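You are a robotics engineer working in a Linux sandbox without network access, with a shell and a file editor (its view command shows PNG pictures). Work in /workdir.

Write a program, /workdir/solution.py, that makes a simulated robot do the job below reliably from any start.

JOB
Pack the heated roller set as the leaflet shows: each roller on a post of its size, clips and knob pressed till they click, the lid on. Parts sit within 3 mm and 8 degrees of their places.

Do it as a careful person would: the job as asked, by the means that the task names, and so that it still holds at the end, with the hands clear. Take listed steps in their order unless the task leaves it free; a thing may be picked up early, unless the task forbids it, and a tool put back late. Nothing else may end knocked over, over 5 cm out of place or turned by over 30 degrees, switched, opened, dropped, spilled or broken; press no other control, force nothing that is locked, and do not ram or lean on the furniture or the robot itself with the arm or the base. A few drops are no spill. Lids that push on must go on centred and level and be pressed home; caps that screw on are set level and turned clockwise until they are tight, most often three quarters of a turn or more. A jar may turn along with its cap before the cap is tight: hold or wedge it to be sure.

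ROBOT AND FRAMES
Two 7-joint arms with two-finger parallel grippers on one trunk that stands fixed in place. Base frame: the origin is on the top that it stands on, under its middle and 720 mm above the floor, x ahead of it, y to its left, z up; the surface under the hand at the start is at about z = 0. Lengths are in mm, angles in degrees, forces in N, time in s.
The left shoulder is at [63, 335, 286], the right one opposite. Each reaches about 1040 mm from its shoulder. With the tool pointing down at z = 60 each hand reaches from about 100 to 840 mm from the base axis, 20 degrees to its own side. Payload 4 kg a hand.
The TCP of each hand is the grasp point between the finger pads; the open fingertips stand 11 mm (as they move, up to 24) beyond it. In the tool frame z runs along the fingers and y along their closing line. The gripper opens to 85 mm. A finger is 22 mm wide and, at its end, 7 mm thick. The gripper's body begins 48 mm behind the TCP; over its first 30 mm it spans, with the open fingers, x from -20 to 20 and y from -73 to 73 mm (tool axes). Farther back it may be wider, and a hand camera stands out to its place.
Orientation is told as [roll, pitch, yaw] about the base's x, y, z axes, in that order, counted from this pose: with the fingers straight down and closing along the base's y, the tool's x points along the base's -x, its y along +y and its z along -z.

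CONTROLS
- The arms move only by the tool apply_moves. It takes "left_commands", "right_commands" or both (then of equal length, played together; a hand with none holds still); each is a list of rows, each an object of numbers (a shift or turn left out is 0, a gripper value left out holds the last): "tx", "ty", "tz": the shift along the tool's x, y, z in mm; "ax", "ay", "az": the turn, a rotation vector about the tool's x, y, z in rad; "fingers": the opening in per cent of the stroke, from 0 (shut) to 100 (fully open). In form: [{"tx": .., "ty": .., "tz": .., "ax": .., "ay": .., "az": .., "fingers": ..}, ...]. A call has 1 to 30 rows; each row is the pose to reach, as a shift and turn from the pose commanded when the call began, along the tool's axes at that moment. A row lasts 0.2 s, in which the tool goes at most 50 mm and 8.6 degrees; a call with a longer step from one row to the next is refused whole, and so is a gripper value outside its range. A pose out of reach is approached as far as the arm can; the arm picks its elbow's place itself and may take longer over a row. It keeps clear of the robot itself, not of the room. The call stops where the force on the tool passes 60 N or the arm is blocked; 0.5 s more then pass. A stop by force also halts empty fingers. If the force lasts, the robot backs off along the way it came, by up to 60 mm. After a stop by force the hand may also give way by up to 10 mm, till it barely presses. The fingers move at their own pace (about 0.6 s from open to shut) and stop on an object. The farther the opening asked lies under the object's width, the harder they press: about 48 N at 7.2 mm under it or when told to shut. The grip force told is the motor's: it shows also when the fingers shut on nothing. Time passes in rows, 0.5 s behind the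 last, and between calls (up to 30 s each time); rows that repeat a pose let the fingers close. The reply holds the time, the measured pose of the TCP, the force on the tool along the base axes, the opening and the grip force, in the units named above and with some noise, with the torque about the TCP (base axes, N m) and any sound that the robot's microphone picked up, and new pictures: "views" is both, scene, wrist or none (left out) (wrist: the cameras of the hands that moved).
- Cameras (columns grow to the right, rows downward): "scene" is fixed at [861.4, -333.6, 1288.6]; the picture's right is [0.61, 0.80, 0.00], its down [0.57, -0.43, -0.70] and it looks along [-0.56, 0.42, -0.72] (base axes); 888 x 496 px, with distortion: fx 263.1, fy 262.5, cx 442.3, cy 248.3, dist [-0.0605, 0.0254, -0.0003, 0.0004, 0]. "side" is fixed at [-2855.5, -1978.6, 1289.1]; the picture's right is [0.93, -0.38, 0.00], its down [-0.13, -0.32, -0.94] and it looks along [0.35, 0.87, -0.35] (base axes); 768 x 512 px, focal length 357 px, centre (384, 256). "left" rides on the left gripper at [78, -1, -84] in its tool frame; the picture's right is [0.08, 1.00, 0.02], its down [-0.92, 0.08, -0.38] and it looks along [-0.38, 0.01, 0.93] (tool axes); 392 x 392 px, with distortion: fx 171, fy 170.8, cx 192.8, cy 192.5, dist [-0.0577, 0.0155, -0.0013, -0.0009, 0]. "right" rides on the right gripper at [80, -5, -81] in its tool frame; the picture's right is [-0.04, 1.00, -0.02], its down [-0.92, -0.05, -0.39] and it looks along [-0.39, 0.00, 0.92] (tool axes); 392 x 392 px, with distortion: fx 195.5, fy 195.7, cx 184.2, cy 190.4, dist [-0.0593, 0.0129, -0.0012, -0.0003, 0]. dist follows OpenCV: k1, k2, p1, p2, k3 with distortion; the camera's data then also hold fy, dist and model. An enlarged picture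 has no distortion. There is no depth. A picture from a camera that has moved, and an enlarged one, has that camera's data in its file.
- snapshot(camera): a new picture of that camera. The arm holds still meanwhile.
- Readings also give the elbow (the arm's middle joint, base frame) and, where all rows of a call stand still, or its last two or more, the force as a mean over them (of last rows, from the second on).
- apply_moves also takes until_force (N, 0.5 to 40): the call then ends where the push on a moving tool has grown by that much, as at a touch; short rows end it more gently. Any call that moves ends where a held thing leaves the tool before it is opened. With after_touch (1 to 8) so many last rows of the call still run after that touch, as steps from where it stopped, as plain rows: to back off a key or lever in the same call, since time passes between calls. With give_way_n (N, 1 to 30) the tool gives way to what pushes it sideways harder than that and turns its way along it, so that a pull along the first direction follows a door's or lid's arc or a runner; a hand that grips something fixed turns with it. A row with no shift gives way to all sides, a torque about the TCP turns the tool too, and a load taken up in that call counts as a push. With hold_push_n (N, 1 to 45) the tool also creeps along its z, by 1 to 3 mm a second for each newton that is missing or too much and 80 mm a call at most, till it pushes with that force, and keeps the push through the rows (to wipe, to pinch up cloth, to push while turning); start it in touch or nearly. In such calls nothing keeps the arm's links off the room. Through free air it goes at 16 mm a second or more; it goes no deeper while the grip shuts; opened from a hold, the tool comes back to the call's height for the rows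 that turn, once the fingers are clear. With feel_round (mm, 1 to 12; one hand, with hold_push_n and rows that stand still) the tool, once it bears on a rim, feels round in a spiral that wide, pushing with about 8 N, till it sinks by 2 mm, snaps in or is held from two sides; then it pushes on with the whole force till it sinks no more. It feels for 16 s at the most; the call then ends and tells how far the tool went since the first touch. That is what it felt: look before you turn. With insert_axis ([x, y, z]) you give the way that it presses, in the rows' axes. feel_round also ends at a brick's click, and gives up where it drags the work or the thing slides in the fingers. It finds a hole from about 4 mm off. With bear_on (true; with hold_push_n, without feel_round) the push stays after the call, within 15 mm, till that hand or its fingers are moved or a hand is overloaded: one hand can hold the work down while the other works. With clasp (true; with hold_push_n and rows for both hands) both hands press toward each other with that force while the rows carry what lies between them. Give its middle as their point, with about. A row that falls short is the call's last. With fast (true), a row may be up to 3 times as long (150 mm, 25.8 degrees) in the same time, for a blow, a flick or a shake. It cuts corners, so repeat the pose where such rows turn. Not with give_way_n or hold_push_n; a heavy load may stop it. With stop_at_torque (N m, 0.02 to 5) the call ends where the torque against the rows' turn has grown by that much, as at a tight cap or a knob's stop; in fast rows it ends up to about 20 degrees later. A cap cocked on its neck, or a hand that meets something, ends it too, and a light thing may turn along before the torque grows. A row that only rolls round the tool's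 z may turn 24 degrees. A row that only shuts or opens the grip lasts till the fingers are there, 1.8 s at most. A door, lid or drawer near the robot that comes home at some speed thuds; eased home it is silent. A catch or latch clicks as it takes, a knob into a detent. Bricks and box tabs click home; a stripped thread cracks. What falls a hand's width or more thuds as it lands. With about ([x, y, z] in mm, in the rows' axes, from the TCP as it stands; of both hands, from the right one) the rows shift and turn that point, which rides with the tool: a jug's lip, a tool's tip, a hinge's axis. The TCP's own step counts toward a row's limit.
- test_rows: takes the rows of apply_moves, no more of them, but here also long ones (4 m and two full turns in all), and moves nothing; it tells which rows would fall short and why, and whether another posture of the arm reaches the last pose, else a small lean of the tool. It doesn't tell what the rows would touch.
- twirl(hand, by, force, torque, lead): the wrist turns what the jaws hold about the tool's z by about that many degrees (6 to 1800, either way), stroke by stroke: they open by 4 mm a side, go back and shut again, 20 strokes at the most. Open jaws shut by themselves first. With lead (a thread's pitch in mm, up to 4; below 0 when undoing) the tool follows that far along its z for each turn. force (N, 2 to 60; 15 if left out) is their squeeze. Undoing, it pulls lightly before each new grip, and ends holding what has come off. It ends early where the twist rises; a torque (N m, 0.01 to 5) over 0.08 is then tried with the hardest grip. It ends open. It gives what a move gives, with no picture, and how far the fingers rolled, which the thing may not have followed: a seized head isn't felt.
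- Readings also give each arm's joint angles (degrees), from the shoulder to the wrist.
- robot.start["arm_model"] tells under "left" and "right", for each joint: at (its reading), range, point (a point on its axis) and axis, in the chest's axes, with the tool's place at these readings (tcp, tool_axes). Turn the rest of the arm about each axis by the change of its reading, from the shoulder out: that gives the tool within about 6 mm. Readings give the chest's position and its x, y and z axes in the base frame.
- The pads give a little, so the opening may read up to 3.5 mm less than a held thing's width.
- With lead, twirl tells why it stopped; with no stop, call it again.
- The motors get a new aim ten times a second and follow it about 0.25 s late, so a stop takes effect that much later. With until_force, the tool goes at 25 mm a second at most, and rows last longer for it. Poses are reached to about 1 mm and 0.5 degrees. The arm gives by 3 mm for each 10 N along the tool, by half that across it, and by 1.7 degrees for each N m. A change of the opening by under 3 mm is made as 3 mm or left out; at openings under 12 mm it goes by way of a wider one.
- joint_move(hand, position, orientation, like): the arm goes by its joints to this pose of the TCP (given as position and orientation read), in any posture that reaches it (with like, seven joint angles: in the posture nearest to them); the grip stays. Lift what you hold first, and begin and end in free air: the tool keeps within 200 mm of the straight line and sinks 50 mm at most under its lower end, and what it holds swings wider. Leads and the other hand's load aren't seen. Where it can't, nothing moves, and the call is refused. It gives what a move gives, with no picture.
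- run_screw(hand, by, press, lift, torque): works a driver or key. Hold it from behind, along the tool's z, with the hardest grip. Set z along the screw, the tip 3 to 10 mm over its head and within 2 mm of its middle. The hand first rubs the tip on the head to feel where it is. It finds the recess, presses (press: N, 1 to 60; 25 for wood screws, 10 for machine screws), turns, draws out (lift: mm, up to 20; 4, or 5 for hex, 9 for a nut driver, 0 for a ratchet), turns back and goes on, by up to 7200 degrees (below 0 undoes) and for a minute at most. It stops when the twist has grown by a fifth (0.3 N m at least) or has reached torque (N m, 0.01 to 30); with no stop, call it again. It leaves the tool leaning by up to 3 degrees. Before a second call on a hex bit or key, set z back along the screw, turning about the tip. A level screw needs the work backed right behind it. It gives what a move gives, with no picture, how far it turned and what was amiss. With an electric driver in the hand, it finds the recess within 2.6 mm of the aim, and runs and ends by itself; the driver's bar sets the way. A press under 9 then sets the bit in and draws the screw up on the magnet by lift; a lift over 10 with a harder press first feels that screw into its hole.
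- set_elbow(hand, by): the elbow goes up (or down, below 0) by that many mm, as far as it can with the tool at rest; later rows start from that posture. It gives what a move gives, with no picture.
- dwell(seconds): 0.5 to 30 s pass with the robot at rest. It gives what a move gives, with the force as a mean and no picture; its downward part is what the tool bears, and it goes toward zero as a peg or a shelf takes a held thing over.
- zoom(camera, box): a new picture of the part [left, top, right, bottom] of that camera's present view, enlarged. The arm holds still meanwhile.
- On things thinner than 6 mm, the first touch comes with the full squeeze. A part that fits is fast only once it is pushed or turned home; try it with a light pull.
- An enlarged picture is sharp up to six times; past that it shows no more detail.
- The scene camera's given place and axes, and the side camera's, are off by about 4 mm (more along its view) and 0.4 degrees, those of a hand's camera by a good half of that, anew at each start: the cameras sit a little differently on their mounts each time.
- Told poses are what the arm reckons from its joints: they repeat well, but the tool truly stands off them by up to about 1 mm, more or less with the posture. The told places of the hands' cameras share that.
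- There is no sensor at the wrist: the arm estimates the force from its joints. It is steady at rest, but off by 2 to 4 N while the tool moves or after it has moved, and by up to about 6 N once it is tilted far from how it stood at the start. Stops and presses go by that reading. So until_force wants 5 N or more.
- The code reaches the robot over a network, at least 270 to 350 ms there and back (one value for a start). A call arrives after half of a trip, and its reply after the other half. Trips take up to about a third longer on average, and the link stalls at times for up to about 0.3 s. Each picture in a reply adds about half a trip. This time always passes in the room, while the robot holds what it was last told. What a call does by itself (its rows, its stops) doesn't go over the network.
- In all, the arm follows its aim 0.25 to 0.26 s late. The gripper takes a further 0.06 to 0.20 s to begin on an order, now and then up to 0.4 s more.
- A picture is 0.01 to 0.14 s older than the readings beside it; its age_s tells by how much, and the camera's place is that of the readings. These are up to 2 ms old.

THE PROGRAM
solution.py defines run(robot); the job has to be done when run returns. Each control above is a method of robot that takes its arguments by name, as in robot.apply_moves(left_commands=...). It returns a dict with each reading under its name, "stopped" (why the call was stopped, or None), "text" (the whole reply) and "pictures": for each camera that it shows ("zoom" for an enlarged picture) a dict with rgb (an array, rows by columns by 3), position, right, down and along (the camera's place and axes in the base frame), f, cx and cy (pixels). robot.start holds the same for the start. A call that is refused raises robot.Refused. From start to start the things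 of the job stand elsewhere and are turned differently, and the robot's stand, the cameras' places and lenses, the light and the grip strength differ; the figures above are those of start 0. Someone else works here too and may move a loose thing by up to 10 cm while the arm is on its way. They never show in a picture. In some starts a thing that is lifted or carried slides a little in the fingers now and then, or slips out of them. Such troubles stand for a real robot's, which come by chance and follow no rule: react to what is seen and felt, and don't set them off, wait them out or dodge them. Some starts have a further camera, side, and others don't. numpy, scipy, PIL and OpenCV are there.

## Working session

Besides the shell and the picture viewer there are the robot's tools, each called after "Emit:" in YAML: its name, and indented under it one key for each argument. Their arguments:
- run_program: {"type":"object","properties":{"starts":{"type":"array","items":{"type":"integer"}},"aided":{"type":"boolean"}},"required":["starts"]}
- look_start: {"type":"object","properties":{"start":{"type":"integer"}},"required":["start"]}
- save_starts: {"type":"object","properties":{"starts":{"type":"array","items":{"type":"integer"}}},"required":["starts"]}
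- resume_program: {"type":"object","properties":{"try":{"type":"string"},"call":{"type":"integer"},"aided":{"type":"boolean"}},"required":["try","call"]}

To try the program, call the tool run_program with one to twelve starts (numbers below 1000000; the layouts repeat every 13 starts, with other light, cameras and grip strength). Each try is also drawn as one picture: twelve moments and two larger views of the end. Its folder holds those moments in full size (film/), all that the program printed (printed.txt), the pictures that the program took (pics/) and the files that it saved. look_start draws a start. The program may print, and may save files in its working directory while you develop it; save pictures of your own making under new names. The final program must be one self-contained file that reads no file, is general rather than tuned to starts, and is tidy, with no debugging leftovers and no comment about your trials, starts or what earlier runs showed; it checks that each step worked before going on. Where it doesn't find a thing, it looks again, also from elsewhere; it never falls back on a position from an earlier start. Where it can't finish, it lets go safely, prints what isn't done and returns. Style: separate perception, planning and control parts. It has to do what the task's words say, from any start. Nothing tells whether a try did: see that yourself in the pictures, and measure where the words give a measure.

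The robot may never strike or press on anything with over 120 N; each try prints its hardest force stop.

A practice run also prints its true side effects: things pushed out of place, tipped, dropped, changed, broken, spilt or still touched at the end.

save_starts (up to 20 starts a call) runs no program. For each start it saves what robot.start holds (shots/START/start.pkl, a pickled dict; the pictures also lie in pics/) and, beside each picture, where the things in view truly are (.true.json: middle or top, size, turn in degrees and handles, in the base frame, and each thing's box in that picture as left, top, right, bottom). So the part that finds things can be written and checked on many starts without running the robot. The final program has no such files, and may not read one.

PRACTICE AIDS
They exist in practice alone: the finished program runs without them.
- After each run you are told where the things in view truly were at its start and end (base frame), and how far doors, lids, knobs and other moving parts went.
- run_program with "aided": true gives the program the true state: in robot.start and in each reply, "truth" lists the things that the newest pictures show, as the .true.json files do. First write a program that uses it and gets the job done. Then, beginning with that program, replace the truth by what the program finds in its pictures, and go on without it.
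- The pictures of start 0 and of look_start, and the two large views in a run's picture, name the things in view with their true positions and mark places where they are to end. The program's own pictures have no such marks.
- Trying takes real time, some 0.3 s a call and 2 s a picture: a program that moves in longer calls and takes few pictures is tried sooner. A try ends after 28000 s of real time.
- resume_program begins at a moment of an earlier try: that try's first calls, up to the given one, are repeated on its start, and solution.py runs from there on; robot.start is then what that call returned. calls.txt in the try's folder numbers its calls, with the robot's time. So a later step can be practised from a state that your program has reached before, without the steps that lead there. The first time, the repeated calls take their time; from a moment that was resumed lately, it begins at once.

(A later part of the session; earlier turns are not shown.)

```bash
cd /workdir/dev; wc -l src/*; cat src/6_job.py
```

```text
   264 src/1_models.py
   374 src/2_see.py
   427 src/3_parts.py
   354 src/4_plan.py
   176 src/5_arm.py
   495 src/6_job.py
  2090 total


CARRY_HEIGHT = 72.0         # over the plate: what hangs above this passes over everything
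ENTRY_HEIGHT = {JUMBO: POST_HEIGHT, LARGE: POST_HEIGHT, SMALL: POST_HEIGHT,     # where a part meets its seat
                CLIP: BLOCK_HEIGHT - 6, KNOB: PIN_PROFILE[-1][1], LID: RIM_HEIGHT + 0.5}
SNAP_TRAVEL = 7.0           # from this far over its seat, a part that snaps needs a push
LOOKOUTS = ((60, 190), (30, -330), (60, -60), (60, 380), (30, -500), (170, -300))      # in the base's frame
LOOKOUT_HEIGHT = 290
CROSSING = 290              # how far a hand may work on the other one's side
SQUEEZE = 10.0              # how far under a part's width the fingers are sent
GRIPPED_PUSH = {CLIP: 28.0, KNOB: 15.0, LID: 12.0}      # a harder push would slide the part in the fingers
PRESSES = (25, 35, 45)      # the pushes that are tried in turn till a part clicks
SPARE_TRIES = 16            # how many setbacks and detours one seat may cost


class Packer:
    """Does the job: looks, plans and moves one part at a time, and checks each step."""

    def __init__(self, robot):
        self.arms = [Arm(robot, "left"), Arm(robot, "right")]
        self.arm = self.arms[1]
        self.troubles = (Setback, robot.Refused)
        self.table = None
        self.held = None        # the part in the fingers, in the tool frame
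        self.knob_start = self.hanging_clip = None      # these tell where the clips' ridge is
        self.lost = {}          # by kind: the arm that last lost a part or set one aside, and where
        self.wary = False       # whether something went wrong since the fingers last took a part
        self.felt = []          # blocks for what they met unseen in that time

    @property
    def clicks(self):
        return sum(arm.clicks for arm in self.arms)

    def blocks(self, *without):
        """All that the hand has to keep clear of."""
        table = self.table
        parts = [part for part in table.loose + table.packed(table.base) if part not in without]
        ridge = [ridge_block(table.layout, self.knob_start, self.hanging_clip)] if self.knob_start else []
        fixed = base_blocks(table.base) + room_blocks(table.layout, without) + ridge + self.felt
        return [block for part in parts for block in part_blocks(part)] + fixed

    # ---- getting about ----

    def use(self, arm):
        """Lets this arm work; the other one goes out of its way."""
        if arm is not self.arm:
            self.travel(self.arm.rest)
            self.arm = arm

    def clear_height(self, *stances):
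        """The height at which the hand, in these stances, and what it holds pass over everything."""
        tops = [self.table.base.t[2] + CARRY_HEIGHT] + [part.top + 12 for part in self.table.loose]
        return max(tops) + max(28, *(overhang(stance, self.held) for stance in stances))

    def travel(self, goal, gap=None):
        """Rises clear of the table, crosses over and comes down."""
        here = self.arm.stance
        clear = self.clear_height(here, goal) if self.table else here.t[2]
        self.arm.move(*[stance.at_height(clear) for stance in (here, goal) if stance.t[2] < clear - 1], goal, gap=gap)

    def rise(self, at_least=0.0):
        here = self.arm.stance
        self.arm.move(here.at_height(max(here.t[2] + at_least, self.clear_height(here))), pace=15.0)

    # ---- looking ----

    def get_ready(self):
        """With each hand: finds the base, calibrates the camera on it and looks over that side of the mat."""
        for arm in reversed(self.arms):
            arm.unfold(arm.rest)
        for arm in reversed(self.arms):
            self.use(arm)
            base = self.search_base()
            self.table = self.table or Table(base)
            self.survey(self.look_from(base((*LOOKOUTS[self.arms.index(arm)], LOOKOUT_HEIGHT)), arm))

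    def search_base(self):
        for x, y in ((430, 120 + 80 * self.arm.side), (520, 100), (430, 250 * self.arm.side), (430, -100)):
            self.arm.move(self.arm.eye_at(np.array([x, y, 370.0])), gap=STROKE)
            view = self.arm.snapshot()
            base = find_base(view, BODY_HEIGHT)
            base = base and self.calibrate_camera(view, base)
            if base:
                return base
        raise Setback(f"the {self.arm.name} camera does not find the base")

    def calibrate_camera(self, first_view, base):
        """Looks at the base from three more sides. Gives its pose if the pictures agree."""
        arm, views = self.arm, [first_view]
        for head, height in ((-90 * arm.side, 270), (0, 210), (80 * arm.side, 270)):
            arm.move(arm.eye_at(base((-20, 0, height)) + 50 * turn(Z, head) @ X, head))
            fingers = arm.pose(lattice((-PAD_HALF_WIDTH, PAD_HALF_WIDTH), (-50, 50), (-13, 11)))
            views.append(arm.zoom(np.vstack([base(lattice((-110, 70), (-112, 112))), fingers]), 6))
        fix, fitted, quality = calibrate(views, base, 0.02)
        note('free scale', fitted.s, fitted.t)
        if abs(fitted.s - 1) < 0.012:       # so small a difference cannot be told from the camera's own error
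            fix, fitted, quality = calibrate(views, base, 0.0)
        if quality < 0.5:
            return None
        arm.mount.fix = fix
        note('cal', arm.name, fitted.t, fitted.yaw, quality, mount=arm)
        return fitted

    def look_from(self, place, arm=None):
        """A picture from high up, taken by this hand or else by the nearer one. A narrow lens is held farther ahead."""
        self.use(arm or self.arms[int(place[1] < 60)])
        ahead = np.clip(125 - self.arm.foresight(LOOKOUT_HEIGHT - 25), 0, 60)
        self.travel(self.arm.eye_at(place + ahead * X), STROKE)
        self.arm.keep_posture()
        return self.arm.snapshot()

    def look_for_base(self):
        """Finds the base again, which may have been moved."""
        table = self.table
        for x, y in ((40, 0), (40, -130), (40, 130), (120, 0)):
            view = self.look_from(table.layout((x, y, 310)))
            if table.track_base(view, 3.0) or table.regain_base(view):
                return
        raise Setback("the base is not to be seen")

    def survey(self, view):
        table = self.table
        table.survey(view)
        note('survey', ' '.join(p.kind.name[:2] + ('' if p.upright else '_') for p in table.loose))
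        self.knob_start = self.knob_start or next((k.pose for k in table.candidates(KNOB) if k.pose.t[1] < 0), None)

    def lookouts(self, kind, thoroughly):
        """Pictures in which to look for this kind; first of where one fell, was last seen or is to be expected."""
        if thoroughly and kind in self.lost:
            arm, place = self.lost[kind]
            yield self.look_from(np.r_[place[:2] + (10, 0), self.table.base.t[2] + 210 + 80 * (kind is LID)], arm)
        places, known = [self.table.layout((x, y, LOOKOUT_HEIGHT)) for x, y in LOOKOUTS], self.table.candidates(kind)
        if known:
            places[:2] = sorted(places[:2], key=lambda place: np.linalg.norm(place - known[0].pose.t))
        elif not kind.bore:
            places[:2] = places[1::-1]
        yield from map(self.look_from, places)

    def search(self, kind, thoroughly):
        """The loose parts of this kind. A thorough search goes on till none is missing, and gives a stray one alone."""
        table = self.table
        wanted = sum(other is kind for other, _ in table.free_seats()) if thoroughly else 1
        for view in self.lookouts(kind, thoroughly):
            self.survey(view)
            if len(table.candidates(kind)) >= wanted:
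                break
            for place in table.sightings(view, kind)[:2 * thoroughly]:
                stray, _ = self.examine(kind, place)
                if stray:
                    return [stray]
        if not table.candidates(kind):
            table.phantoms.clear()
            raise Setback(f"no loose {kind.name} is to be seen")
        return table.candidates(kind)

    def examine(self, kind, place):
        """Looks closely for a part at this place, and from further sides unless it plainly stands there.

        Gives the part or None, and the picture from above.
        """
        table, views = self.table, []
        height = max(table.base.t[2], place[2] - 55) + 190
        around = place + (kind.radius + 95 * (kind is LID)) * lattice((-0.7, 0.7), (-0.7, 0.7), (-0.3, 0.3))

        def look(x, y):
            self.travel(self.arm.eye_at(np.r_[place[:2] + (x, y), height]), STROKE)
            views.append(self.arm.zoom(around, 45 if views else 32))
        look(10, 0)
        part = table.standing_at(views[0], kind, place)
        if self.wary or not part:
            look(-15, -80)
            if not part or fit_part(views, part, (1, 1, 2, 0, 0, 1), 2.0)[1] < 0.45:
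                look(-15, 80)
                part = table.stray_at(views, kind, place) or part
        if not part and apart(Pose(place), table.base) < BODY_Y[1]:       # the rows of rollers may have hidden it
            look(-50, 0)
            look(70, 0)
            part = table.stray_at(views, kind, place)
        if part:
            table.loose.append(part)
        else:
            table.phantoms.append((kind, place))
        return part, views[0]

    def look_closer(self, part):
        """Gives the part as it is seen from close by, and the picture."""
        self.table.forget(part)
        seen, view = self.examine(part.kind, part.pose.t)
        if seen is None:
            raise Setback(f"the {part.kind.name} is not where it seemed to be")
        return seen, view

    def look_at_held(self):
        """Measures how the part sits in the fingers now. Gives it in the base frame."""
        kind = self.held.kind
        if not self.arm.gripping:
            raise Setback(f"the {kind.name} has left the fingers")
        part = Part(kind, self.arm.pose @ self.held.pose)
        view = self.arm.zoom(part.extent, 14)
        seen, quality = find_held(view, part)
        note('held', (seen.pose.t - part.pose.t) @ view.tool.R, Rotation.from_matrix(seen.pose.R @ part.pose.R.T).as_rotvec(degrees=True) @ view.tool.R, quality, truth=seen)
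        if quality < 0.4:
            raise Setback(f"the {kind.name} is not to be seen in the fingers")
        self.held = Part(kind, view.tool.inverse @ seen.pose)
        return seen

    def sees_seated(self, kind, index):
        seat = self.table.seat(kind, index)
        return is_seated(self.arm.zoom(Part(kind, seat).extent, 20), kind, seat)

    # ---- taking and carrying ----

    def grasp_for(self, part, goal, *ignored):
        return grasp_planner(self.arm.shoulder, part, self.blocks(part, *ignored))(goal)

    def take(self, part, first_view, goal):
        """Grasps the part, which that picture showed, so that it can be set down at the goal."""
        arm, kind, grasp = self.arm, part.kind, self.grasp_for(part, goal)
        if grasp is None:
            raise Setback(f"there is no room to grasp the {kind.name}")
        stance = grasp.stance
        hover = stance.at_height(part.top + overhang(stance) + 13)
        self.travel(hover, widest_opening(hover.shifted(-11 * Z), grasp.width, self.blocks(part)))
        turns = bool(kind.jaws) or not part.upright
        view = arm.zoom(part.extent, 12)
        seen, _ = fit_part([first_view, view], part, (3, 3, 4, 0, 0, 4 * turns), 3.0)
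        _, quality = fit_part([view], seen, (0.5, 0.5, 0.5, 0, 0, 0), 1.0)
        note('take', part.kind.name, seen.pose.t, seen.pose.t - part.pose.t, seen.pose.yaw, seen.pose.tilt, quality, 'grasp', stance.head, stance.lean, grasp.merit, truth=seen)
        if quality < (0.35 if part.upright else 0.22):
            raise Setback(f"the {kind.name} has moved")
        if kind is CLIP and seen.pose.tilt < 1 and 2.5 < seen.footprint[0, 2] - table_level(self.table.base) < 8:
            self.hanging_clip = seen.pose
        stance = replace(stance.shifted(seen.pose.t - part.pose.t), head=stance.head + wrap(seen.pose.yaw - part.pose.yaw))
        arm.move(stance.at_height(hover.t[2] - 7), gap=grasp.width + OPEN_BY, pace=3.0)
        if arm.feel_down([(stance, 4.0)]) > 2.5:
            self.felt += fingertip_blocks(arm.stance, arm.gap)
            raise Setback(f"the fingers met something beside the {kind.name}")
        arm.ease_off()
        arm.grip(grasp.width - SQUEEZE)
        note('gripped', arm.gap - grasp.width, arm.reading('grasp_force'), arm.reading('contact_force'))
        if not (arm.gripping and (-5 if part.upright else -9) < arm.gap - grasp.width < 4):
            arm.grip(grasp.width + OPEN_BY)
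            raise Setback(f"the fingers did not get hold of the {kind.name}")
        self.table.loose.remove(part)
        self.held = squared_up(Part(kind, arm.pose.inverse @ seen.pose))
        self.wary, self.felt = False, []

    def aim(self, goal, head=None):
        """The stance that sets the held part at the goal; with head, the one nearest to that heading."""
        stances = placing_stances(self.held, goal)
        if head is None:
            stance = best_stance(self.arm.shoulder, stances, self.arm.gap + RELEASE_BY, blocks_near(self.blocks(), goal.t))[1]
        else:
            stance = min(stances, key=lambda stance: abs(stance.head - head), default=None)
        if stance is None:
            raise Setback(f"the {self.held.kind.name} cannot be set down as it is held")
        return stance

    def carry_over(self, stance, *by_way_of):
        """Lifts the held part and carries it, over these places, to high over this stance."""
        here = self.arm.stance
        high = max(self.clear_height(here, stance), here.t[2] + 15)
        stops = [here, here] + [replace(stance, t=place) for place in by_way_of] + [stance]
        self.arm.move(here.shifted(8 * Z), *[stop.at_height(high) for stop in stops], pace=25.0)

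    def let_go(self):
        self.arm.ease_off()
        self.arm.grip(self.arm.gap + 1 + RELEASE_BY)
        self.held = None
        self.rise(35)

    # ---- setting parts aside and standing them up ----

    def spot_for(self, part, shun=None):
        return plan_spot(self.arm.shoulder, self.table.layout, part, self.blocks(part), shun)

    def lower_onto_mat(self, stance):
        self.arm.move(stance.at_height(self.clear_height(stance)))
        self.arm.feel_down([(stance.shifted(5 * Z), 5.0), (stance.shifted(-2 * Z), 1.5)])
        self.table.loose.append(Part(self.held.kind, self.arm.pose @ self.held.pose))
        self.lost[self.held.kind] = (self.arm, self.arm.pose.t)
        self.let_go()

    def set_aside(self, part, shun=None):
        """Moves a part to a free spot of the mat, and rights it on the way if it has fallen and there is room."""
        spot = self.spot_for(part, shun)
        if spot:
            self.survey(self.look_from(np.r_[spot.t[:2], self.table.base.t[2] + LOOKOUT_HEIGHT], self.arm))
        part, view = self.look_closer(part)
        spot = self.spot_for(part, shun)
        neighbour = not spot and not part.upright and self.table.unpack_beside(part)
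        if neighbour:
            self.set_aside(neighbour)
            return self.set_aside(part, shun)
        if spot is None:
            raise Setback(f"there is no room to move the {part.kind.name}")
        note('aside', part.kind.name, part.pose.t, part.pose.tilt, spot.t, spot.tilt)
        self.take(part, view, spot)
        self.carry_over(self.aim(spot))
        self.look_at_held()
        self.lower_onto_mat(self.aim(spot, self.arm.stance.head))

    def put_down(self):
        """Sets what the fingers hold down on the mat: upright if that can be done, else as it hangs."""
        here, layout = self.arm.stance, self.table.layout
        part = Part(self.held.kind, here.pose @ self.held.pose)
        place = (free_places(self.arm.shoulder, layout, part, self.blocks()) + [layout((60, -200, -BODY_HEIGHT))])[0]
        try:
            stance = self.aim(rests_at(place, part, layout, True)[0])
        except Setback:
            stance = replace(here, t=place + overhang(here, self.held) * Z)
        self.carry_over(stance)
        self.lower_onto_mat(stance)

    def in_the_way(self, part, goal):
        """The nearest loose parts, as few as will do, without which the part can be brought to the goal."""
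        others = sorted((other for other in self.table.loose if other is not part), key=lambda o: apart(o.pose, part.pose))
        crowd = next((others[:n] for n in range(7) if self.grasp_for(part, goal, *others[:n])), [])
        for other in crowd[:-1]:
            fewer = [one for one in crowd if one is not other]
            crowd = fewer if self.grasp_for(part, goal, *fewer) else crowd
        return crowd

    def next_to_move(self, parts, seat):
        """One of these parts that can be set aside, or else one that keeps the hand from it; with the pose to shun."""
        for part in filter(self.spot_for, parts):
            return part, None
        for part in parts:
            for other in self.in_the_way(part, seat if part.upright else Spot(part.pose.t, part.pose.R, part.pose.s)):
                if self.spot_for(other, part.pose):
                    return other, part.pose
        return None

    def clear_the_way(self, parts, seat):
        """Makes one move after which one of these parts can be grasped better; with the other hand if need be."""
        first, other = sorted(self.arms, key=lambda arm: arm is not self.arm)
        move, across = self.next_to_move(parts, seat), [part for part in parts if other.side * part.pose.t[1] > -CROSSING]
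        if across and not move:
            self.use(other)
            move = self.next_to_move(across, seat)
        if not move:
            self.use(first)
            move, self.felt = parts[:1], []
        self.set_aside(*move)

    # ---- packing ----

    def line_up(self, index):
        """From high over its seat, brings the held part to just over it. Gives the stance that seats it."""
        arm, table, kind = self.arm, self.table, self.held.kind
        part = self.look_at_held()
        span = 70 + 50 * (kind is LID)
        around = table.seat(kind, index)(kind.foot * Z) + lattice((-span, span), (-span, span), (20,))
        if not table.track_base(arm.zoom(around, 0), 1.5, part.pieces):
            raise Setback("the base is not where it was")
        stance = self.aim(table.seat(kind, index), arm.stance.head)
        above = stance.shifted((ENTRY_HEIGHT[kind] + 6) * Z)
        if arm.feel_down([(stance.at_height(self.clear_height(stance) - 5), 5.0), (above, 5.0)], 10.0) > 3:
            raise Setback(f"something is in the way over the {kind.name}'s place")
        self.look_at_held()
        note('place', stance.head, stance.lean, table.seat(kind, index).t)
        return self.aim(table.seat(kind, index), stance.head)

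    def press_till_click(self):
        before = self.clicks
        for force in PRESSES:
            stopped = self.arm.press(force, 6)
            note('pressed', force, self.clicks, self.arm.pose.t, self.arm.reading('contact_force'))
            if stopped or self.clicks > before:
                return

    def insert(self, index):
        """Lowers the held part into its seat, pushing no harder than the grip bears. Tells whether it went in."""
        arm, kind, clicks = self.arm, self.held.kind, self.clicks
        stance, entry = self.line_up(index), ENTRY_HEIGHT[kind]
        heights = ((entry + 3, 1.5), (max(entry - 5, 3), 2.0), (3, 5.0), (-1, 1.5))
        caught = SNAP_TRAVEL if kind.snaps else 2.0
        for _ in range(2):
            legs = [(stance.shifted(z * Z), pace) for z, pace in heights if stance.t[2] + z < arm.pose.t[2]]
            if not legs or arm.feel_down(legs, 10.0) < caught + 1:
                break
            arm.press(12, 4, feel_round=3)
            stance = replace(stance, t=np.r_[arm.pose.t[:2], stance.t[2]])
        went_in = arm.pose.t[2] - stance.t[2] < caught
        if went_in and kind in GRIPPED_PUSH and self.clicks == clicks:
            arm.press(min(GRIPPED_PUSH[kind], 0.72 * float(arm.reading("grasp_force"))), 6)
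        arm.ease_off()
        return fits_seat(self.look_at_held(), self.table.seat(kind, index)) if kind is LID else went_in

    def push_home(self, kind, index):
        """Presses on a part in its seat with the fingertips."""
        arm, part = self.arm, Part(kind, self.table.seat(kind, index))
        gap = 2 * kind.bore
        stances = [bringing(fingertip(gap) * Z, part.pose(kind.top * Z), head) for head in jaw_heads(part)[0]]
        stance = best_stance(arm.shoulder, stances, gap, [])[1]
        if stance is None:
            raise Setback(f"the {kind.name} is out of reach")
        self.travel(stance.at_height(part.top + overhang(stance) + 55), gap)
        if arm.feel_down([(stance.shifted(8 * Z), 5.0), (stance.shifted(-1 * Z), 1.5)]) < SNAP_TRAVEL + 1 and kind.snaps:
            self.press_till_click()
        arm.ease_off()
        self.rise(35)
        arm.grip(STROKE)

    def pack_one(self, kind, index, thoroughly):
        """Fills this seat, or does a step that has to come before that."""
        seat, parts, clicks = self.table.seat(kind, index), self.search(kind, thoroughly), self.clicks
        grasps = {part: self.grasp_for(part, seat) for part in parts if part.upright}
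        if not any(grasps.values()):
            return self.clear_the_way(parts, seat)
        part, view = self.look_closer(max((part for part in grasps if grasps[part]), key=lambda p: grasps[p].merit))
        if not (part.upright and self.grasp_for(part, seat)):
            return self.clear_the_way([part], seat)
        self.take(part, view, seat)
        rail_end = [self.table.base((RAIL_X, BODY_Y[0] - 10, 0))]       # a clip that fell among the rollers would be lost
        for by_way_of in (rail_end * (kind is CLIP), [], []):
            self.carry_over(self.aim(self.table.seat(kind, index)), *by_way_of)
            if self.insert(index):
                break
        else:
            raise Setback(f"the {kind.name} does not go into its place")
        self.let_go()
        if (kind.snaps and self.clicks == clicks) or not self.sees_seated(kind, index):
            self.push_home(kind, index)
            if not self.sees_seated(kind, index):
                raise Setback(f"the {kind.name} does not sit in its place")
        self.table.filled.append((kind, index))

    def check_clicks(self):
        """Presses on the clips and the knob once more if fewer of them were heard to click than are packed."""
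        snapping = [(kind, index) for kind, index in self.table.filled if kind.snaps]
        for kind, index in reversed(snapping):
            if self.clicks < len(snapping):
                self.push_home(kind, index)

    def free_the_hand(self):
        """After a setback: gets the hand empty and clear of the table."""
        self.arm.ease_off()
        if self.held and not self.arm.gripping:
            self.lost[self.held.kind], self.held = (self.arm, self.arm.pose.t), None
        self.rise()
        if self.held:
            self.rise(60)
            self.arm.keep_posture()
            self.put_down()

    def recover(self, kind):
        """After a setback with this kind: frees the hand, and finds the base and the lid, the two large things, again."""
        self.free_the_hand()
        self.look_for_base()
        if kind is not LID and not self.table.candidates(LID):
            with suppress(Setback):
                self.search(LID, True)

    def advance(self):
        """Keeps at the first free seat till one more seat is filled than was. Tells whether that came about."""
        troubled, done = False, len(self.table.filled)
        for attempt in range(1 + SPARE_TRIES):
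            kind, index = self.table.free_seats()[0]
            note('=====', kind.name, index, self.arm.reply['clock'])
            try:
                if troubled:
                    self.recover(kind)
                troubled = False
                self.pack_one(kind, index, attempt > 0)
                if kind is KNOB:
                    self.check_clicks()
            except self.troubles as trouble:
                print(f"Setback with the {kind.name}: {trouble}")
                troubled = self.wary = True
            if len(self.table.filled) > done:
                return True
        return False

    def withdraw(self):
        """Sets down what is still held and takes the hand away from the work."""
        for _ in range(3):
            with suppress(*self.troubles):
                self.free_the_hand()
                self.rise(30)
                return self.travel(self.arm.rest, STROKE)


def run(robot):
    packer = Packer(robot)
    try:
        packer.get_ready()
    except packer.troubles as trouble:
        print(f"Nothing is packed: {trouble}")
        return
    while packer.table.free_seats() and packer.advance():
        pass
    packer.withdraw()
    left = [kind.name for kind, _ in packer.table.free_seats()]
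    print("Not packed: " + ", ".join(left) if left else "The set is packed.")
```

```bash
cd /workdir/dev; cat src/4_plan.py
```

```text
# ======================================================================================
# Planning
# ======================================================================================

UPPER_ARM, FOREARM, WRIST_TO_TCP = 420.8, 314.4, 309.5
OPEN_BY, RELEASE_BY = 8.0, 5.0      # how much wider than the part the fingers stand to take it and to let go
AMPLE, LEAST_ROOM = 6.0, 0.5        # clearances: more is of no use, less is not tried
LEANS = (0, 8, -8, 16, -16, 24, -24, 32, -32)
TURNING_LEANS = (-45, 40, -53, -37, -27, 27)      # with these a part can be given up to a quarter turn
TURNING_RADIUS = 430        # nearer to the shoulder than this, the wrist has little room for such a turn


@dataclass(frozen=True, eq=False)
class Stance:
    """A tool pose with a level closing line: where the camera side heads, and how far the wrist leans that way."""
    t: np.ndarray
    head: float = 0.0
    lean: float = 0.0

    @property
    def pose(self):
        return Pose(self.t, turn(Z, self.head) @ turn(Y, self.lean) @ turn(X, 180))

    def shifted(self, by):
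        return replace(self, t=self.t + by)

    def at_height(self, z):
        return self.shifted((z - self.t[2]) * Z)

    def toward(self, other, share, shoulder):
        """That share of the way to the other stance, on an arc round the shoulder."""
        ends = [(np.hypot(*(s.t - shoulder)[:2]), heading(s.t - shoulder), s.t[2], s.head, s.lean) for s in (self, other)]
        radius, bearing, z, head, lean = np.array([1 - share, share]) @ ends
        return Stance(shoulder + radius * turn(Z, bearing) @ X, head, lean).at_height(z)


def bringing(point, place, head, lean=0.0):
    """The stance that brings a point of the tool frame to this place."""
    stance = Stance(np.zeros(3), head, lean)
    return stance.shifted(place - stance.pose(point))


# ---- reach ----

def rest_of(shoulder):
    """Where an arm waits, out of the other one's way."""
    return Stance(np.array([330.0, np.sign(shoulder[1]) * 480, 300]))


def posture(shoulder, stance):
    """The joint angles that reach this stance with the elbow up; the elbow's is 0 if it is too far."""
    R, side = stance.pose.R, np.sign(shoulder[1])
    to_wrist = stance.t - WRIST_TO_TCP * R[:, 2] - shoulder
    bend = np.arccos(np.clip((to_wrist @ to_wrist - UPPER_ARM ** 2 - FOREARM ** 2) / (2 * UPPER_ARM * FOREARM), -1, 1))
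    lift = angle_between(to_wrist, Z) - heading((UPPER_ARM + FOREARM * np.cos(bend), FOREARM * np.sin(bend)))
    forearm = turn(Z, heading(to_wrist)) @ turn(Y, lift + np.degrees(bend))
    wrist = forearm.T @ R @ turn(Z, 180)
    return np.array([-side * heading(to_wrist), lift, 0, np.degrees(bend), side * heading(wrist[:, 2]),
                     angle_between(wrist[:, 2], Z), side * heading((-wrist[2, 0], wrist[2, 1]))])


def in_reach(shoulder, stance):
    """Whether the arm takes this stance with room left in every joint, and clear of the other arm at its rest."""
    other_arm = np.array([shoulder, rest_of(shoulder).t]) * (1, -1, 1)
    room = min(np.hypot(*(other_arm - point)[:, :2].T).min() for point in (stance.t, stance.pose(-WRIST_TO_TCP * Z)))
    if room < 150 or abs(stance.head - heading(stance.t - shoulder)) > 155:
        return False
    joints = abs(posture(shoulder, stance))
    return 25 < joints[3] < 142 and joints[4] < 100 and 12 < joints[5] < 112 and joints[6] < 160


# ---- room ----

@dataclass(frozen=True, eq=False)
class Block:
    """Something to keep clear of: a prism with rounded corners and no lower end. Its frame is at the middle of its top."""
    pose: Pose
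    half: tuple
    radius: float = 0.0

    def distance(self, points):
        local = self.pose.inverse(points)
        q = abs(local[..., :2]) - self.half + self.radius
        aside = np.linalg.norm(np.maximum(q, 0), axis=-1) + np.minimum(q.max(-1), 0) - self.radius
        above = local[..., 2]
        return np.hypot(np.maximum(aside, 0), np.maximum(above, 0)) + np.minimum(np.maximum(aside, above), 0)


def box_block(frame, xs, ys, top, radius=0.0):
    middle = frame((np.mean(xs), np.mean(ys), top))
    return Block(Pose(middle, turn(Z, frame.yaw)), (frame.s * np.ptp(xs) / 2, frame.s * np.ptp(ys) / 2), radius)


def part_blocks(part):
    (a, b), corners = part.kind.half, part.corners
    if part.pose.tilt < 3 and not part.kind.jaws:
        return [box_block(part.pose, (-a, a), (-b, b), part.kind.top, a)]
    middle, size, yaw = cv2.minAreaRect(corners[:, :2].astype(np.float32))
    block = Block(Pose(np.r_[middle, corners[:, 2].max()], turn(Z, yaw)), (size[0] / 2, size[1] / 2))
    return [block, box_block(part.pose, (-a, a), (-b, b), LID_ROOF)] if part.kind is LID else [block]


def ridge_block(layout, knob, hanging_clip=None):
    """The low ridge that the clips come on. It runs along the mat, nearly in line with the knob, and ends short of it."""
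    x, y, _ = layout.inverse(knob.t)
    xs = layout.inverse(hanging_clip.t)[0] + np.array([-3, 3]) if hanging_clip else (x - 11, x + 11)
    return box_block(layout, xs, (y + 21, y + 240), RIDGE_HEIGHT - BODY_HEIGHT)


def base_blocks(base):
    posts = [Block(Pose(base(seat.t * (1, 1, 0) + POST_HEIGHT * Z)), (kind.bore,) * 2, kind.bore)
             for kind in POST_ROWS for seat in SEATS[kind]]
    a, b = np.add(PLATE_HALF, RIM_WIDTH)
    return posts + [box_block(base, BODY_X, BODY_Y, 0), box_block(base, (-a, a), (-b, b), RIM_HEIGHT),
                    box_block(base, (RAIL_X - 7, RAIL_X + 7), RAIL_Y, BLOCK_HEIGHT)]


def fingertip_blocks(stance, gap):
    """These stand for the unseen thing that the fingertips met in this stance."""
    tips = stance.pose(lattice((0,), (-gap / 2 - 3.5, gap / 2 + 3.5), (fingertip(gap),)))
    return [Block(Pose(tip, turn(Z, stance.head)), (8, 3)) for tip in tips]


def room_blocks(layout, parts):
    """The table, the leaflet and the robot's stand. They leave room for these parts, which may lie off the mat."""
    level, foot = -BODY_HEIGHT, LEAFLET_X
    for x, _, z in (layout.inverse(part.corners).T for part in parts):
        level = min(level, z.min() + 3)
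        foot = np.clip(max(x - LEAFLET_SLOPE * (z + BODY_HEIGHT)), foot, LEAFLET_X + 15)
    top = np.array([foot + LEAFLET_SLOPE * LEAFLET_HEIGHT, np.mean(LEAFLET_Y), LEAFLET_HEIGHT - BODY_HEIGHT])
    return [box_block(layout, (-2000, 2000), (-2000, 2000), level),
            Block(layout @ Pose(top, swing(Z, LEAFLET_SLOPE * Z - X)), (1.2 * LEAFLET_HEIGHT, np.ptp(LEAFLET_Y) / 2)),
            box_block(Pose(), (-200, STAND_REACH - 15), (-390, 390), 400)]


@lru_cache(maxsize=None)
def hand_points(gap):
    """Points on the hand at this opening, dense on the fingers."""
    points = []
    for box in hand_boxes(gap):
        spacing = 5.5 if max(box[2]) > -30 else 14.0
        grid = lattice(*(np.linspace(*span, int(np.ptp(span) / spacing) + 2) for span in box))
        points.append(grid[((grid == grid.min(0)) | (grid == grid.max(0)))[:, :2].any(1) | (grid[:, 2] == max(box[2]))])
    return np.vstack(points)


def room_round(points, blocks, ample=AMPLE):
    """The points' least distance from the blocks, up to ample."""
    room = ample
    for block in blocks:
        low = points[points[:, 2] < block.pose.t[2] + ample]
        if len(low):
            room = min(room, block.distance(low).min())
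    return room


def blocks_near(blocks, place, reach=190):
    return [block for block in blocks if block.distance(place * (1, 1, 0)) < reach]


def best_stance(shoulder, stances, gap, blocks):
    """Of these stances the one in reach with most room and least contortion, and its merit."""
    best = (-np.inf, None)
    for stance in stances:
        if in_reach(shoulder, stance) and in_reach(shoulder, stance.shifted(90 * Z)):
            points = stance.pose(hand_points(round(gap)))
            floor = points[:, 2].min()
            under = room_round(points, [b for b in blocks if b.pose.t[2] < floor], 2.0)
            beside = room_round(points, [b for b in blocks if b.pose.t[2] >= floor])
            merit = beside + under - 0.06 * abs(stance.lean) - 0.012 * abs(stance.head)
            if min(under, beside) >= LEAST_ROOM and merit > best[0]:
                best = (merit, stance)
    return best


# ---- grasps ----

@dataclass(frozen=True, eq=False)
class Grasp:
    stance: Stance
    width: float
    merit: float


def repeats(head, period=180):
    """The headings within about half a turn to either side that differ from this one by whole periods."""
    return [h for h in wrap(head, period) + steps(360, period) if abs(h) < 215]


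def jaw_heads(part):
    """For each way in which the fingers can shut on the part, the hand's headings for it."""
    R, kind = part.pose.R, part.kind
    if kind.jaws:
        axes = kind.jaws if part.upright or kind is LID else (*kind.jaws, Z)
        steepest = max(0.4, min(abs(R[2] @ axis) for axis in axes))
        return [repeats(heading(R @ axis) + 90) for axis in axes if abs(R[2] @ axis) <= steepest]
    if abs(R[2, 2]) > 0.99:
        return [steps(200, 10)]
    return [repeats(heading(R[:, 2]) + across) for across in ((0, 90) if abs(R[2, 2]) < 0.2 else (0,))]


def pinches(part, head):
    """Where the fingertips may end up between the jaws; each place with its handicap."""
    kind, along = part.kind, turn(Z, head) @ X
    if part.upright:
        return [(2.0 * rank, part.pose((kind.top - depth) * Z)) for rank, depth in enumerate(kind.depths)]
    half = kind.half[0] if kind.bore else np.ptp(part.corners[:, 2]) / 2
    by_flat_faces = kind.jaws or abs(part.pose.R[:, 2] @ along) < 0.2
    depths = [half - 2.5, half - 5, 0.25 * half] + [7 - half] * bool(by_flat_faces and half > 9)
    aside = min(14, 0.3 * np.ptp(part.corners @ along))
    return [(rank + 2.5 * abs(side), part.pose.t + side * aside * along - depth * Z)
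            for side in (0, 1, -1) for rank, depth in enumerate(depths)]


def holds(part):
    """The ways to hold the part, the best first: each a handicap, a pinch, and headings that make no difference to it."""
    found = []
    for way, heads in enumerate(jaw_heads(part)):
        for alike in [heads] if part.upright or len(heads) > 4 else [[head] for head in heads]:
            found += [(2.0 * way + handicap, pinch, alike) for handicap, pinch in pinches(part, alike[0])]
    return sorted(found, key=lambda hold: hold[0])


def grasp_width(part, head, pinch):
    corners = part.corners
    return np.ptp(corners[corners[:, 2] > pinch[2]] @ turn(Z, head) @ Y)


def grasp_stance(part, head, lean, pinch):
    """The stance that shuts the fingers on the part from its top down to the pinch."""
    tip, depth = fingertip(grasp_width(part, head, pinch)), part.top - pinch[2]
    across = turn(Z, head) @ Y
    pinch = pinch + across * (across @ (part.pose.t - pinch))
    if part.upright:
        return bringing((tip - depth / 2) * Z, pinch + depth / 2 * Z, head, lean)
    return bringing(np.array([PAD_HALF_WIDTH * np.clip(lean / 35, -1, 1), 0, tip]), pinch, head, lean)


def squared_up(held):
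    """The part, given in the tool frame, as the pads centre and align it."""
    R = held.pose.R
    axis = R[:, np.argmax(abs(R[1]))] if held.kind.jaws else R[:, 2]
    aligned = axis * ((0, 1, 0) if held.kind.jaws or abs(axis[1]) > 0.7 else (1, 0, 1))
    return Part(held.kind, Pose(held.pose.t * (1, 0, 1), swing(axis, aligned) @ R, held.pose.s))


class Spot(Pose):
    """A place on the mat. It does not matter which way a part faces that stands there."""


def placing_stances(held, goal):
    """The stances that set a part, given in the tool frame, down at the goal."""
    up = held.pose.R @ goal.R[2]
    if held.kind.bore and up[2] > 0:        # a roller's ends are alike
        up = -up
    lean = heading((-up[2], -up[0]))
    if abs(up[1]) > 0.7 or abs(lean) > 70:
        return []
    hanging = Stance(np.zeros(3), 0, lean).pose @ held.pose
    if 45 < goal.tilt < 135:
        heads = repeats(heading(goal.R[:, 2]) - heading(hanging.R[:, 2]), 180 if held.kind.bore else 360)
    elif held.kind.jaws and not isinstance(goal, Spot):
        heads = repeats(goal.yaw - hanging.yaw)
    else:
        heads = steps(200, 10)
    return [bringing(held.pose.t, goal.t, head, lean) for head in heads]


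def grasp_planner(shoulder, part, blocks):
    """A function that gives the best grasp of the part with which it can be set down at a goal, if there is one."""
    here, ways = blocks_near(blocks, part.pose.t), holds(part)

    @lru_cache(maxsize=None)
    def taking(lean, way):
        handicap, pinch, heads = ways[way]
        width = grasp_width(part, heads[0], pinch)
        merit, stance = best_stance(shoulder, [grasp_stance(part, h, lean, pinch) for h in heads], width + OPEN_BY, here)
        return stance and Grasp(stance, width, merit - handicap)

    def plan(goal):
        there, best, to_beat = blocks_near(blocks, goal.t), None, -np.inf
        for lean, way in product(TURNING_LEANS if 45 < abs(part.pose.tilt - goal.tilt) else LEANS, range(len(ways))):
            at_most = AMPLE + 2 - 0.06 * abs(lean)
            grasp = 2 * at_most - ways[way][0] > to_beat + 1.5 and taking(lean, way)
            if grasp and grasp.merit + at_most > to_beat + 0.5:
                held = squared_up(Part(part.kind, grasp.stance.pose.inverse @ part.pose))
                merit = grasp.merit + best_stance(shoulder, placing_stances(held, goal), grasp.width + RELEASE_BY, there)[0]
                if merit > to_beat:
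                    best, to_beat = replace(grasp, merit=merit), merit
        return best
    return plan


def overhang(stance, held=None):
    """How far the hand and what it holds reach under the TCP."""
    points = np.vstack([hand_points(15)] + ([held.corners, held.footprint] if held else []))
    return -(points @ stance.pose.R[2]).min()


def widest_opening(stance, width, blocks):
    """How wide the fingers can stand in this stance, so that the camera sees a part of that width between them."""
    gaps = [min(STROKE, width + more) for more in (35, 20)]
    return next((gap for gap in gaps if room_round(stance.pose(hand_points(round(gap))), blocks) > 3), width + OPEN_BY)


def free_places(shoulder, layout, part, blocks, shun=None):
    """Places on the arm's side of the mat with room for the part, and well off the shunned pose; the best first."""
    level, (a, b) = table_level(layout), part.kind.half
    footprint = lattice(np.linspace(-a, a, int(a / 5) + 2), np.linspace(-b, b, int(b / 5) + 2), (2,)) @ layout.R.T
    blocks = [block for block in blocks if block.pose.t[2] > level + 2]

    def merit(place):
        room = room_round(place + footprint, blocks, 20 if part.kind is LID else 60)
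        off = min(np.hypot(*(place + footprint - shun.t)[:, :2].T).min(), 90) if shun else 0
        cramped = 0 if part.upright else np.clip(TURNING_RADIUS - np.hypot(*(place - shoulder)[:2]), 0, 150)
        return 3 * room + off - 2 * cramped - 0.2 * np.linalg.norm(place - part.pose.t) - 1000 * (room < 8)
    ys = np.arange(MAT_Y[0], MAT_Y[1] if part.kind.bore else BODY_Y[0], 20)
    places, chosen = layout(lattice(np.arange(*MAT_X, 20), ys, (-BODY_HEIGHT,))), []
    for place in sorted(places[abs(places[:, 1] - shoulder[1]) < 500], key=merit, reverse=True):
        if len(chosen) < 7 and merit(place) > -500 and all(np.linalg.norm(place - other) > 55 for other in chosen):
            chosen.append(place)
    return chosen


def rests_at(place, part, layout, righted):
    """How the part may rest at this place of the mat: much as it does now, or a quarter turn nearer to upright."""
    kind, scale, up = part.kind, part.pose.s, part.pose.R[2]
    if kind is LID:
        return [Pose(place - scale * kind.foot * Z, layout.R, scale)]
    if part.upright or righted:
        R = kind.rests[int(part.pose.tilt > 135 and not kind.bore)]
    else:
        sides = [X, -X, Y, -Y] if kind.jaws else [unit(up * (1, 1, 0))]
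        R = swing(max([Z, -Z] + sides, key=up.dot), Z)
    yaws = (0,) if abs(R[2, 2]) > 0.7 else (90, 0, 45, 135, -90, 180, -135, -45)[:4 if kind.bore else 8]
    return [Spot(place + scale * kind.rest_height(R) * Z, turn(Z, layout.yaw + yaw - heading(R[:, 2])) @ R, scale)
            for yaw in yaws]


def plan_spot(shoulder, layout, part, blocks, shun=None):
    """A spot on the mat to which the part can be brought, where it stands or can be righted next; None if there is none.

    For a part that lies on the base, any spot is a gain.
    """
    plan, places = grasp_planner(shoulder, part, blocks), free_places(shoulder, layout, part, blocks, shun)
    any_spot = None
    for righted, place in product((True,) if part.upright else (True, False), places):
        for spot in filter(plan, rests_at(place, part, layout, righted)):
            moved, any_spot = Part(part.kind, spot), any_spot or spot
            if moved.upright or any(map(grasp_planner(shoulder, moved, blocks), rests_at(place, moved, layout, True))):
                return spot
    return any_spot if part.pose.t[2] > layout.t[2] else None
```

```bash
cd /workdir/dev; grep -n "class Table" -A 200 src/3_parts.py; cat mkresume.py; cat t14.py; cat build.sh
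```

```text
308:class Table:
309-    """What is known of the things on the table. It changes only by what pictures show."""
310-
311-    def __init__(self, base):
312-        self.base = self.layout = base      # the layout stays where the base was first seen
313-        self.loose = []
314-        self.filled = []                    # the kinds and numbers of the filled seats
315-        self.reopened = []                  # those that were emptied again to get at a fallen part
316-        self.phantoms = []                  # kinds and places that a closer look did not bear out
317-
318-    def seat(self, kind, index):
319-        return self.base @ SEATS[kind][index]
320-
321-    def free_seats(self):
322-        """The kinds and numbers of the seats that are still to be filled, in the leaflet's order."""
323-        return [(kind, i) for kind in LEAFLET_ORDER for i in range(len(SEATS[kind])) if (kind, i) not in self.filled]
324-
325-    def packed(self, base=Pose()):
326-        """The packed parts, on a base that stands there."""
327-        return [Part(kind, base @ SEATS[kind][i]) for kind, i in self.filled]
328-
329-    def track_base(self, view, slack, in_front=()):
330-        """Draws the base onto the picture. Tells whether it was found within slack of its place."""
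331-        pose, quality = fit_base(view, self.base, slack, self.packed(), in_front)
332-        note('base', pose.t - self.base.t, wrap(pose.yaw - self.base.yaw), quality)
333-        if quality > 0.6:
334-            self.base = pose
335-        return self.base is pose
336-
337-    def regain_base(self, view):
338-        """Finds the base again after it was moved. Tells whether that worked."""
339-        pose = find_base(view, self.base.t[2], self.base.s, self.packed())
340-        if pose:
341-            self.base = replace(pose, t=view.on_level(view.project(pose.t), self.base.t[2])[0])
342-        return pose is not None
343-
344-    def parts_in(self, view, colours):
345-        hidden = outside_work_area(view, self.layout) | base_cover(view, self.base)
346-        hidden |= view.cover([piece for part in self.packed(self.base) for piece in part.pieces], 2)
347-        parts, level = [], table_level(self.layout)
348-        for colour in colours:
349-            hidden |= view.cover([piece for part in parts for piece in part.pieces], 2)
350-            if colour == CLIP.colour:       # lit patches between the rollers' shadows would pass for clips
351-                shadows = [part.pose.t + lathe([(75, -30)], 16) for part in parts if part.kind.bore]
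352-                parts += find_parts(view, colour, level, self.base.s, hidden | view.cover(shadows))
353-            else:
354-                parts += find_parts(view, colour, level, self.base.s, hidden)
355-        return parts
356-
357-    def survey(self, view):
358-        """Renews the list of loose parts for the area under the camera."""
359-        def in_sight(part):
360-            return apart(part.pose, view.camera) < SURVEY_RADIUS and view.shows(view.project(part.pose.t), 8)
361-
362-        def still_there(part):
363-            if not in_sight(part) or view.lookup(view.hand_cover(), part.pose.t):
364-                return True
365-            return colour_share(view, part) > 0.55
366-        parts = list(filter(in_sight, self.parts_in(view, dict.fromkeys(kind.colour for kind in LEAFLET_ORDER))))
367-        parts += [part for part in self.loose if still_there(part) and all(apart(part.pose, p.pose) > 20 for p in parts)]
368-        lids = [part for part in parts + self.loose if part.kind is LID]      # there is only one
369-        self.loose = [part for part in parts if part.kind is not LID] + lids[:1]
370-
371-    def forget(self, part):
372-        self.loose = [other for other in self.loose if other.kind is not part.kind or apart(other.pose, part.pose) > 12]
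373-
374-    def unpack_beside(self, part):
375-        """Counts the packed roller that is next to this part as loose again. Gives it, if there is one."""
376-        near = [seat for seat in self.filled
377-                if seat[0].bore and seat not in self.reopened and apart(self.seat(*seat), part.pose) < 45]
378-        if not near:
379-            return None
380-        kind, index = min(near, key=lambda seat: apart(self.seat(*seat), part.pose))
381-        self.filled.remove((kind, index))
382-        self.reopened.append((kind, index))
383-        self.loose.append(Part(kind, self.seat(kind, index)))
384-        return self.loose[-1]
385-
386-    def doubted(self, kind, place):
387-        return any(other is kind and np.linalg.norm(where - place) < 8 for other, where in self.phantoms)
388-
389-    def candidates(self, kind):
390-        return [part for part in self.loose if part.kind is kind and not self.doubted(kind, part.pose.t)]
391-
392-    def accounted_for(self, view, kind):
393-        """The pixels in which the kind's colour is no sign of a part that is missing."""
394-        alike = [piece for part in self.loose + self.packed(self.base) if part.kind.colour == kind.colour
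395-                 for piece in part.pieces] + shiny_pieces(self.base) * (kind is CLIP)
396-        far_edge = LEAFLET_X + 25 * (not kind.jaws)       # round parts roll up to the leaflet
397-        return outside_work_area(view, self.layout, far_edge) | view.cover(alike, 2)
398-
399-    def sightings(self, view, kind):
400-        """Places where the picture shows a patch of the kind's colour that no known part explains; the likeliest first."""
401-        level = self.base.t[2] + 60 * (kind is LID)
402-        coarseness = view.mm_per_pixel(view.on_level(view.size / 2, level)[0])
403-        coloured = telltale_pixels(view, kind, coarseness, self.accounted_for(view, kind), solid_likeness)
404-        area, crispness, found = (kind.radius / coarseness) ** 2, view.crispness(coarseness), []
405-        for pixels in blobs(coloured, 0.25 * area):
406-            place = view.on_level(pixels.mean(0), level)[0]
407-            off = apart(Pose(place), view.camera) / SURVEY_RADIUS
408-            crisp = crispness[pixels[:, 1], pixels[:, 0]].mean() / CRISP if kind is CLIP else 1.0
409-            if len(pixels) < 6 * area and off < 1 and crisp >= 1 and not self.doubted(kind, place):
410-                found.append((crisp - off, place))
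411-        return best_first(found)
412-
413-    def standing_at(self, view, kind, place):
414-        """The part of this kind that a close picture shows upright on the mat at about this place, if any."""
415-        parts = [part for part in self.parts_in(view, [kind.colour]) if np.linalg.norm(part.pose.t - place) < 12]
416-        return next((part for part in parts if part.kind is kind and right_way_up([view], part).upright), None)
417-
418-    def stray_at(self, views, kind, place):
419-        """The part of this kind that these pictures show at about this place in any attitude, if any."""
420-        others = post_pieces(self.base) + [piece for part in self.loose + self.packed(self.base) for piece in part.pieces]
421-        seen = [(view, view.mm_per_pixel(place), self.accounted_for(view, kind)) for view in views]
422-        signs = [telltale_pixels(view, kind, coarseness, hidden) for view, coarseness, hidden in seen]
423-        part = fit_stray(views, signs, kind, place, self.base.s, others)
424-        if kind is CLIP and not part:
425-            signs = [outlined_pixels(view, coarseness, hidden | view.cover(others)) for view, coarseness, hidden in seen]
426-            part = fit_stray(views, signs, kind, place, self.base.s, others)
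427-        return part
# usage: mkresume.py RUN CALL SIDE KIND INDEX [lostx losty] [unfilled e.g. JUMBO:3]; writes exp_r.py (practice only)
exec(open('/workdir/dev/fake.py').read())
run,call,side,kind,index=sys.argv[1:6];call=int(call)
P,T,L,V=fake(run,call,side)
rest=sys.argv[6:];lost=[float(a) for a in rest if ':' not in a];un=[(eval(a.split(':')[0]),int(a.split(':')[1])) for a in rest if ':' in a]
names={JUMBO:'JUMBO',LARGE:'LARGE',SMALL:'SMALL',CLIP:'CLIP',KNOB:'KNOB',LID:'LID'}
fix={n:(t.tolist(),R.tolist()) for n,(t,R) in L[0][1].items()}
ks=None
for i in sorted(V):
    if V[i].kind=='snapshot' and V[i].name=='right' and V[i].camera.t[1]<-100:
        T.survey(V[i]);ks=T.candidates(KNOB)[0].pose.t.tolist();break
open('/workdir/dev/exp_r.py','w').write(f'''

SPARE_TRIES = 9
def run(robot):
    packer = Packer(robot)
    for arm in packer.arms: arm.mount.fix = Pose(*map(np.array, {fix}[arm.name]))
    for arm in packer.arms: note('mount', mount=arm)
    packer.arm = packer.arms[{int(side=='right')}]
    packer.table = Table(Pose(np.array({T.base.t.tolist()}), np.array({T.base.R.tolist()})))
    packer.table.filled = [{', '.join('(%s, %d)'%(names[k],i) for k,i in T.filled if (k,i) not in un)}]
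    packer.knob_start = {'Pose(np.array(%s))'%ks if ks else None}
    {'packer.lost[%s] = (packer.arm, np.array(%s))'%(kind,lost+[150]) if lost else ''}
    _LOG[0][2]['state'] = (packer.table.base.t, packer.table.base.R, [(k.name, i) for k, i in packer.table.filled])
    _search = packer.search
    packer.search = lambda kind, thoroughly: _search(kind, True)
    packer.rise(20)
    for xy in LOOKOUTS[:2]: packer.survey(packer.look_from(packer.table.base((*xy, 290))))
    print('result', packer.advance())
    packer.withdraw()
''')
exec(open('fake.py').read())
P,T,L,V=fake('031_start28',687,'right')
P.knob_start=Pose(np.array([328.77,-329.96,14.2]))
s=max(j for j in V if j<=687 and V[j].kind=='snapshot');T.survey(V[652]);T.survey(V[s]);k=T.candidates(KNOB)[0];T.forget(k)
p=T.stray_at([V[j] for j in (683,685,687)],KNOB,k.pose.t);T.loose.append(p);print(show(T.loose),T.layout.inverse(p.pose.t),T.layout.inverse(P.knob_start.t))
for hc in (None,Pose(np.array([309,-164,26.]))):
    P.hanging_clip=hc;B=P.blocks(p);pl=free_places(P.arm.shoulder,T.layout,p,B);plan=grasp_planner(P.arm.shoulder,p,B)
    print([T.layout.inverse(q)[:2].round().tolist() for q in pl])
    for r in (True,False): print(r,[sum(plan(s) is not None for s in rests_at(q,p,T.layout,r)) for q in pl])
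    print('next',[sum(grasp_planner(P.arm.shoulder,m,B)(s) is not None for s in rests_at(q,m,T.layout,True)) for q in pl for m in [Part(KNOB,rests_at(q,p,T.layout,False)[0])]],P.spot_for(p))
#!/bin/bash
cd /workdir
if [ "$1" = final ]; then cat dev/src/*.py | grep -v '^ *note(' > solution.py; else cat dev/src/*.py $1 dev/wrap.py > solution.py; fi
python -m pyflakes solution.py 2>/dev/null; python -c "import solution"; wc -l solution.py
```

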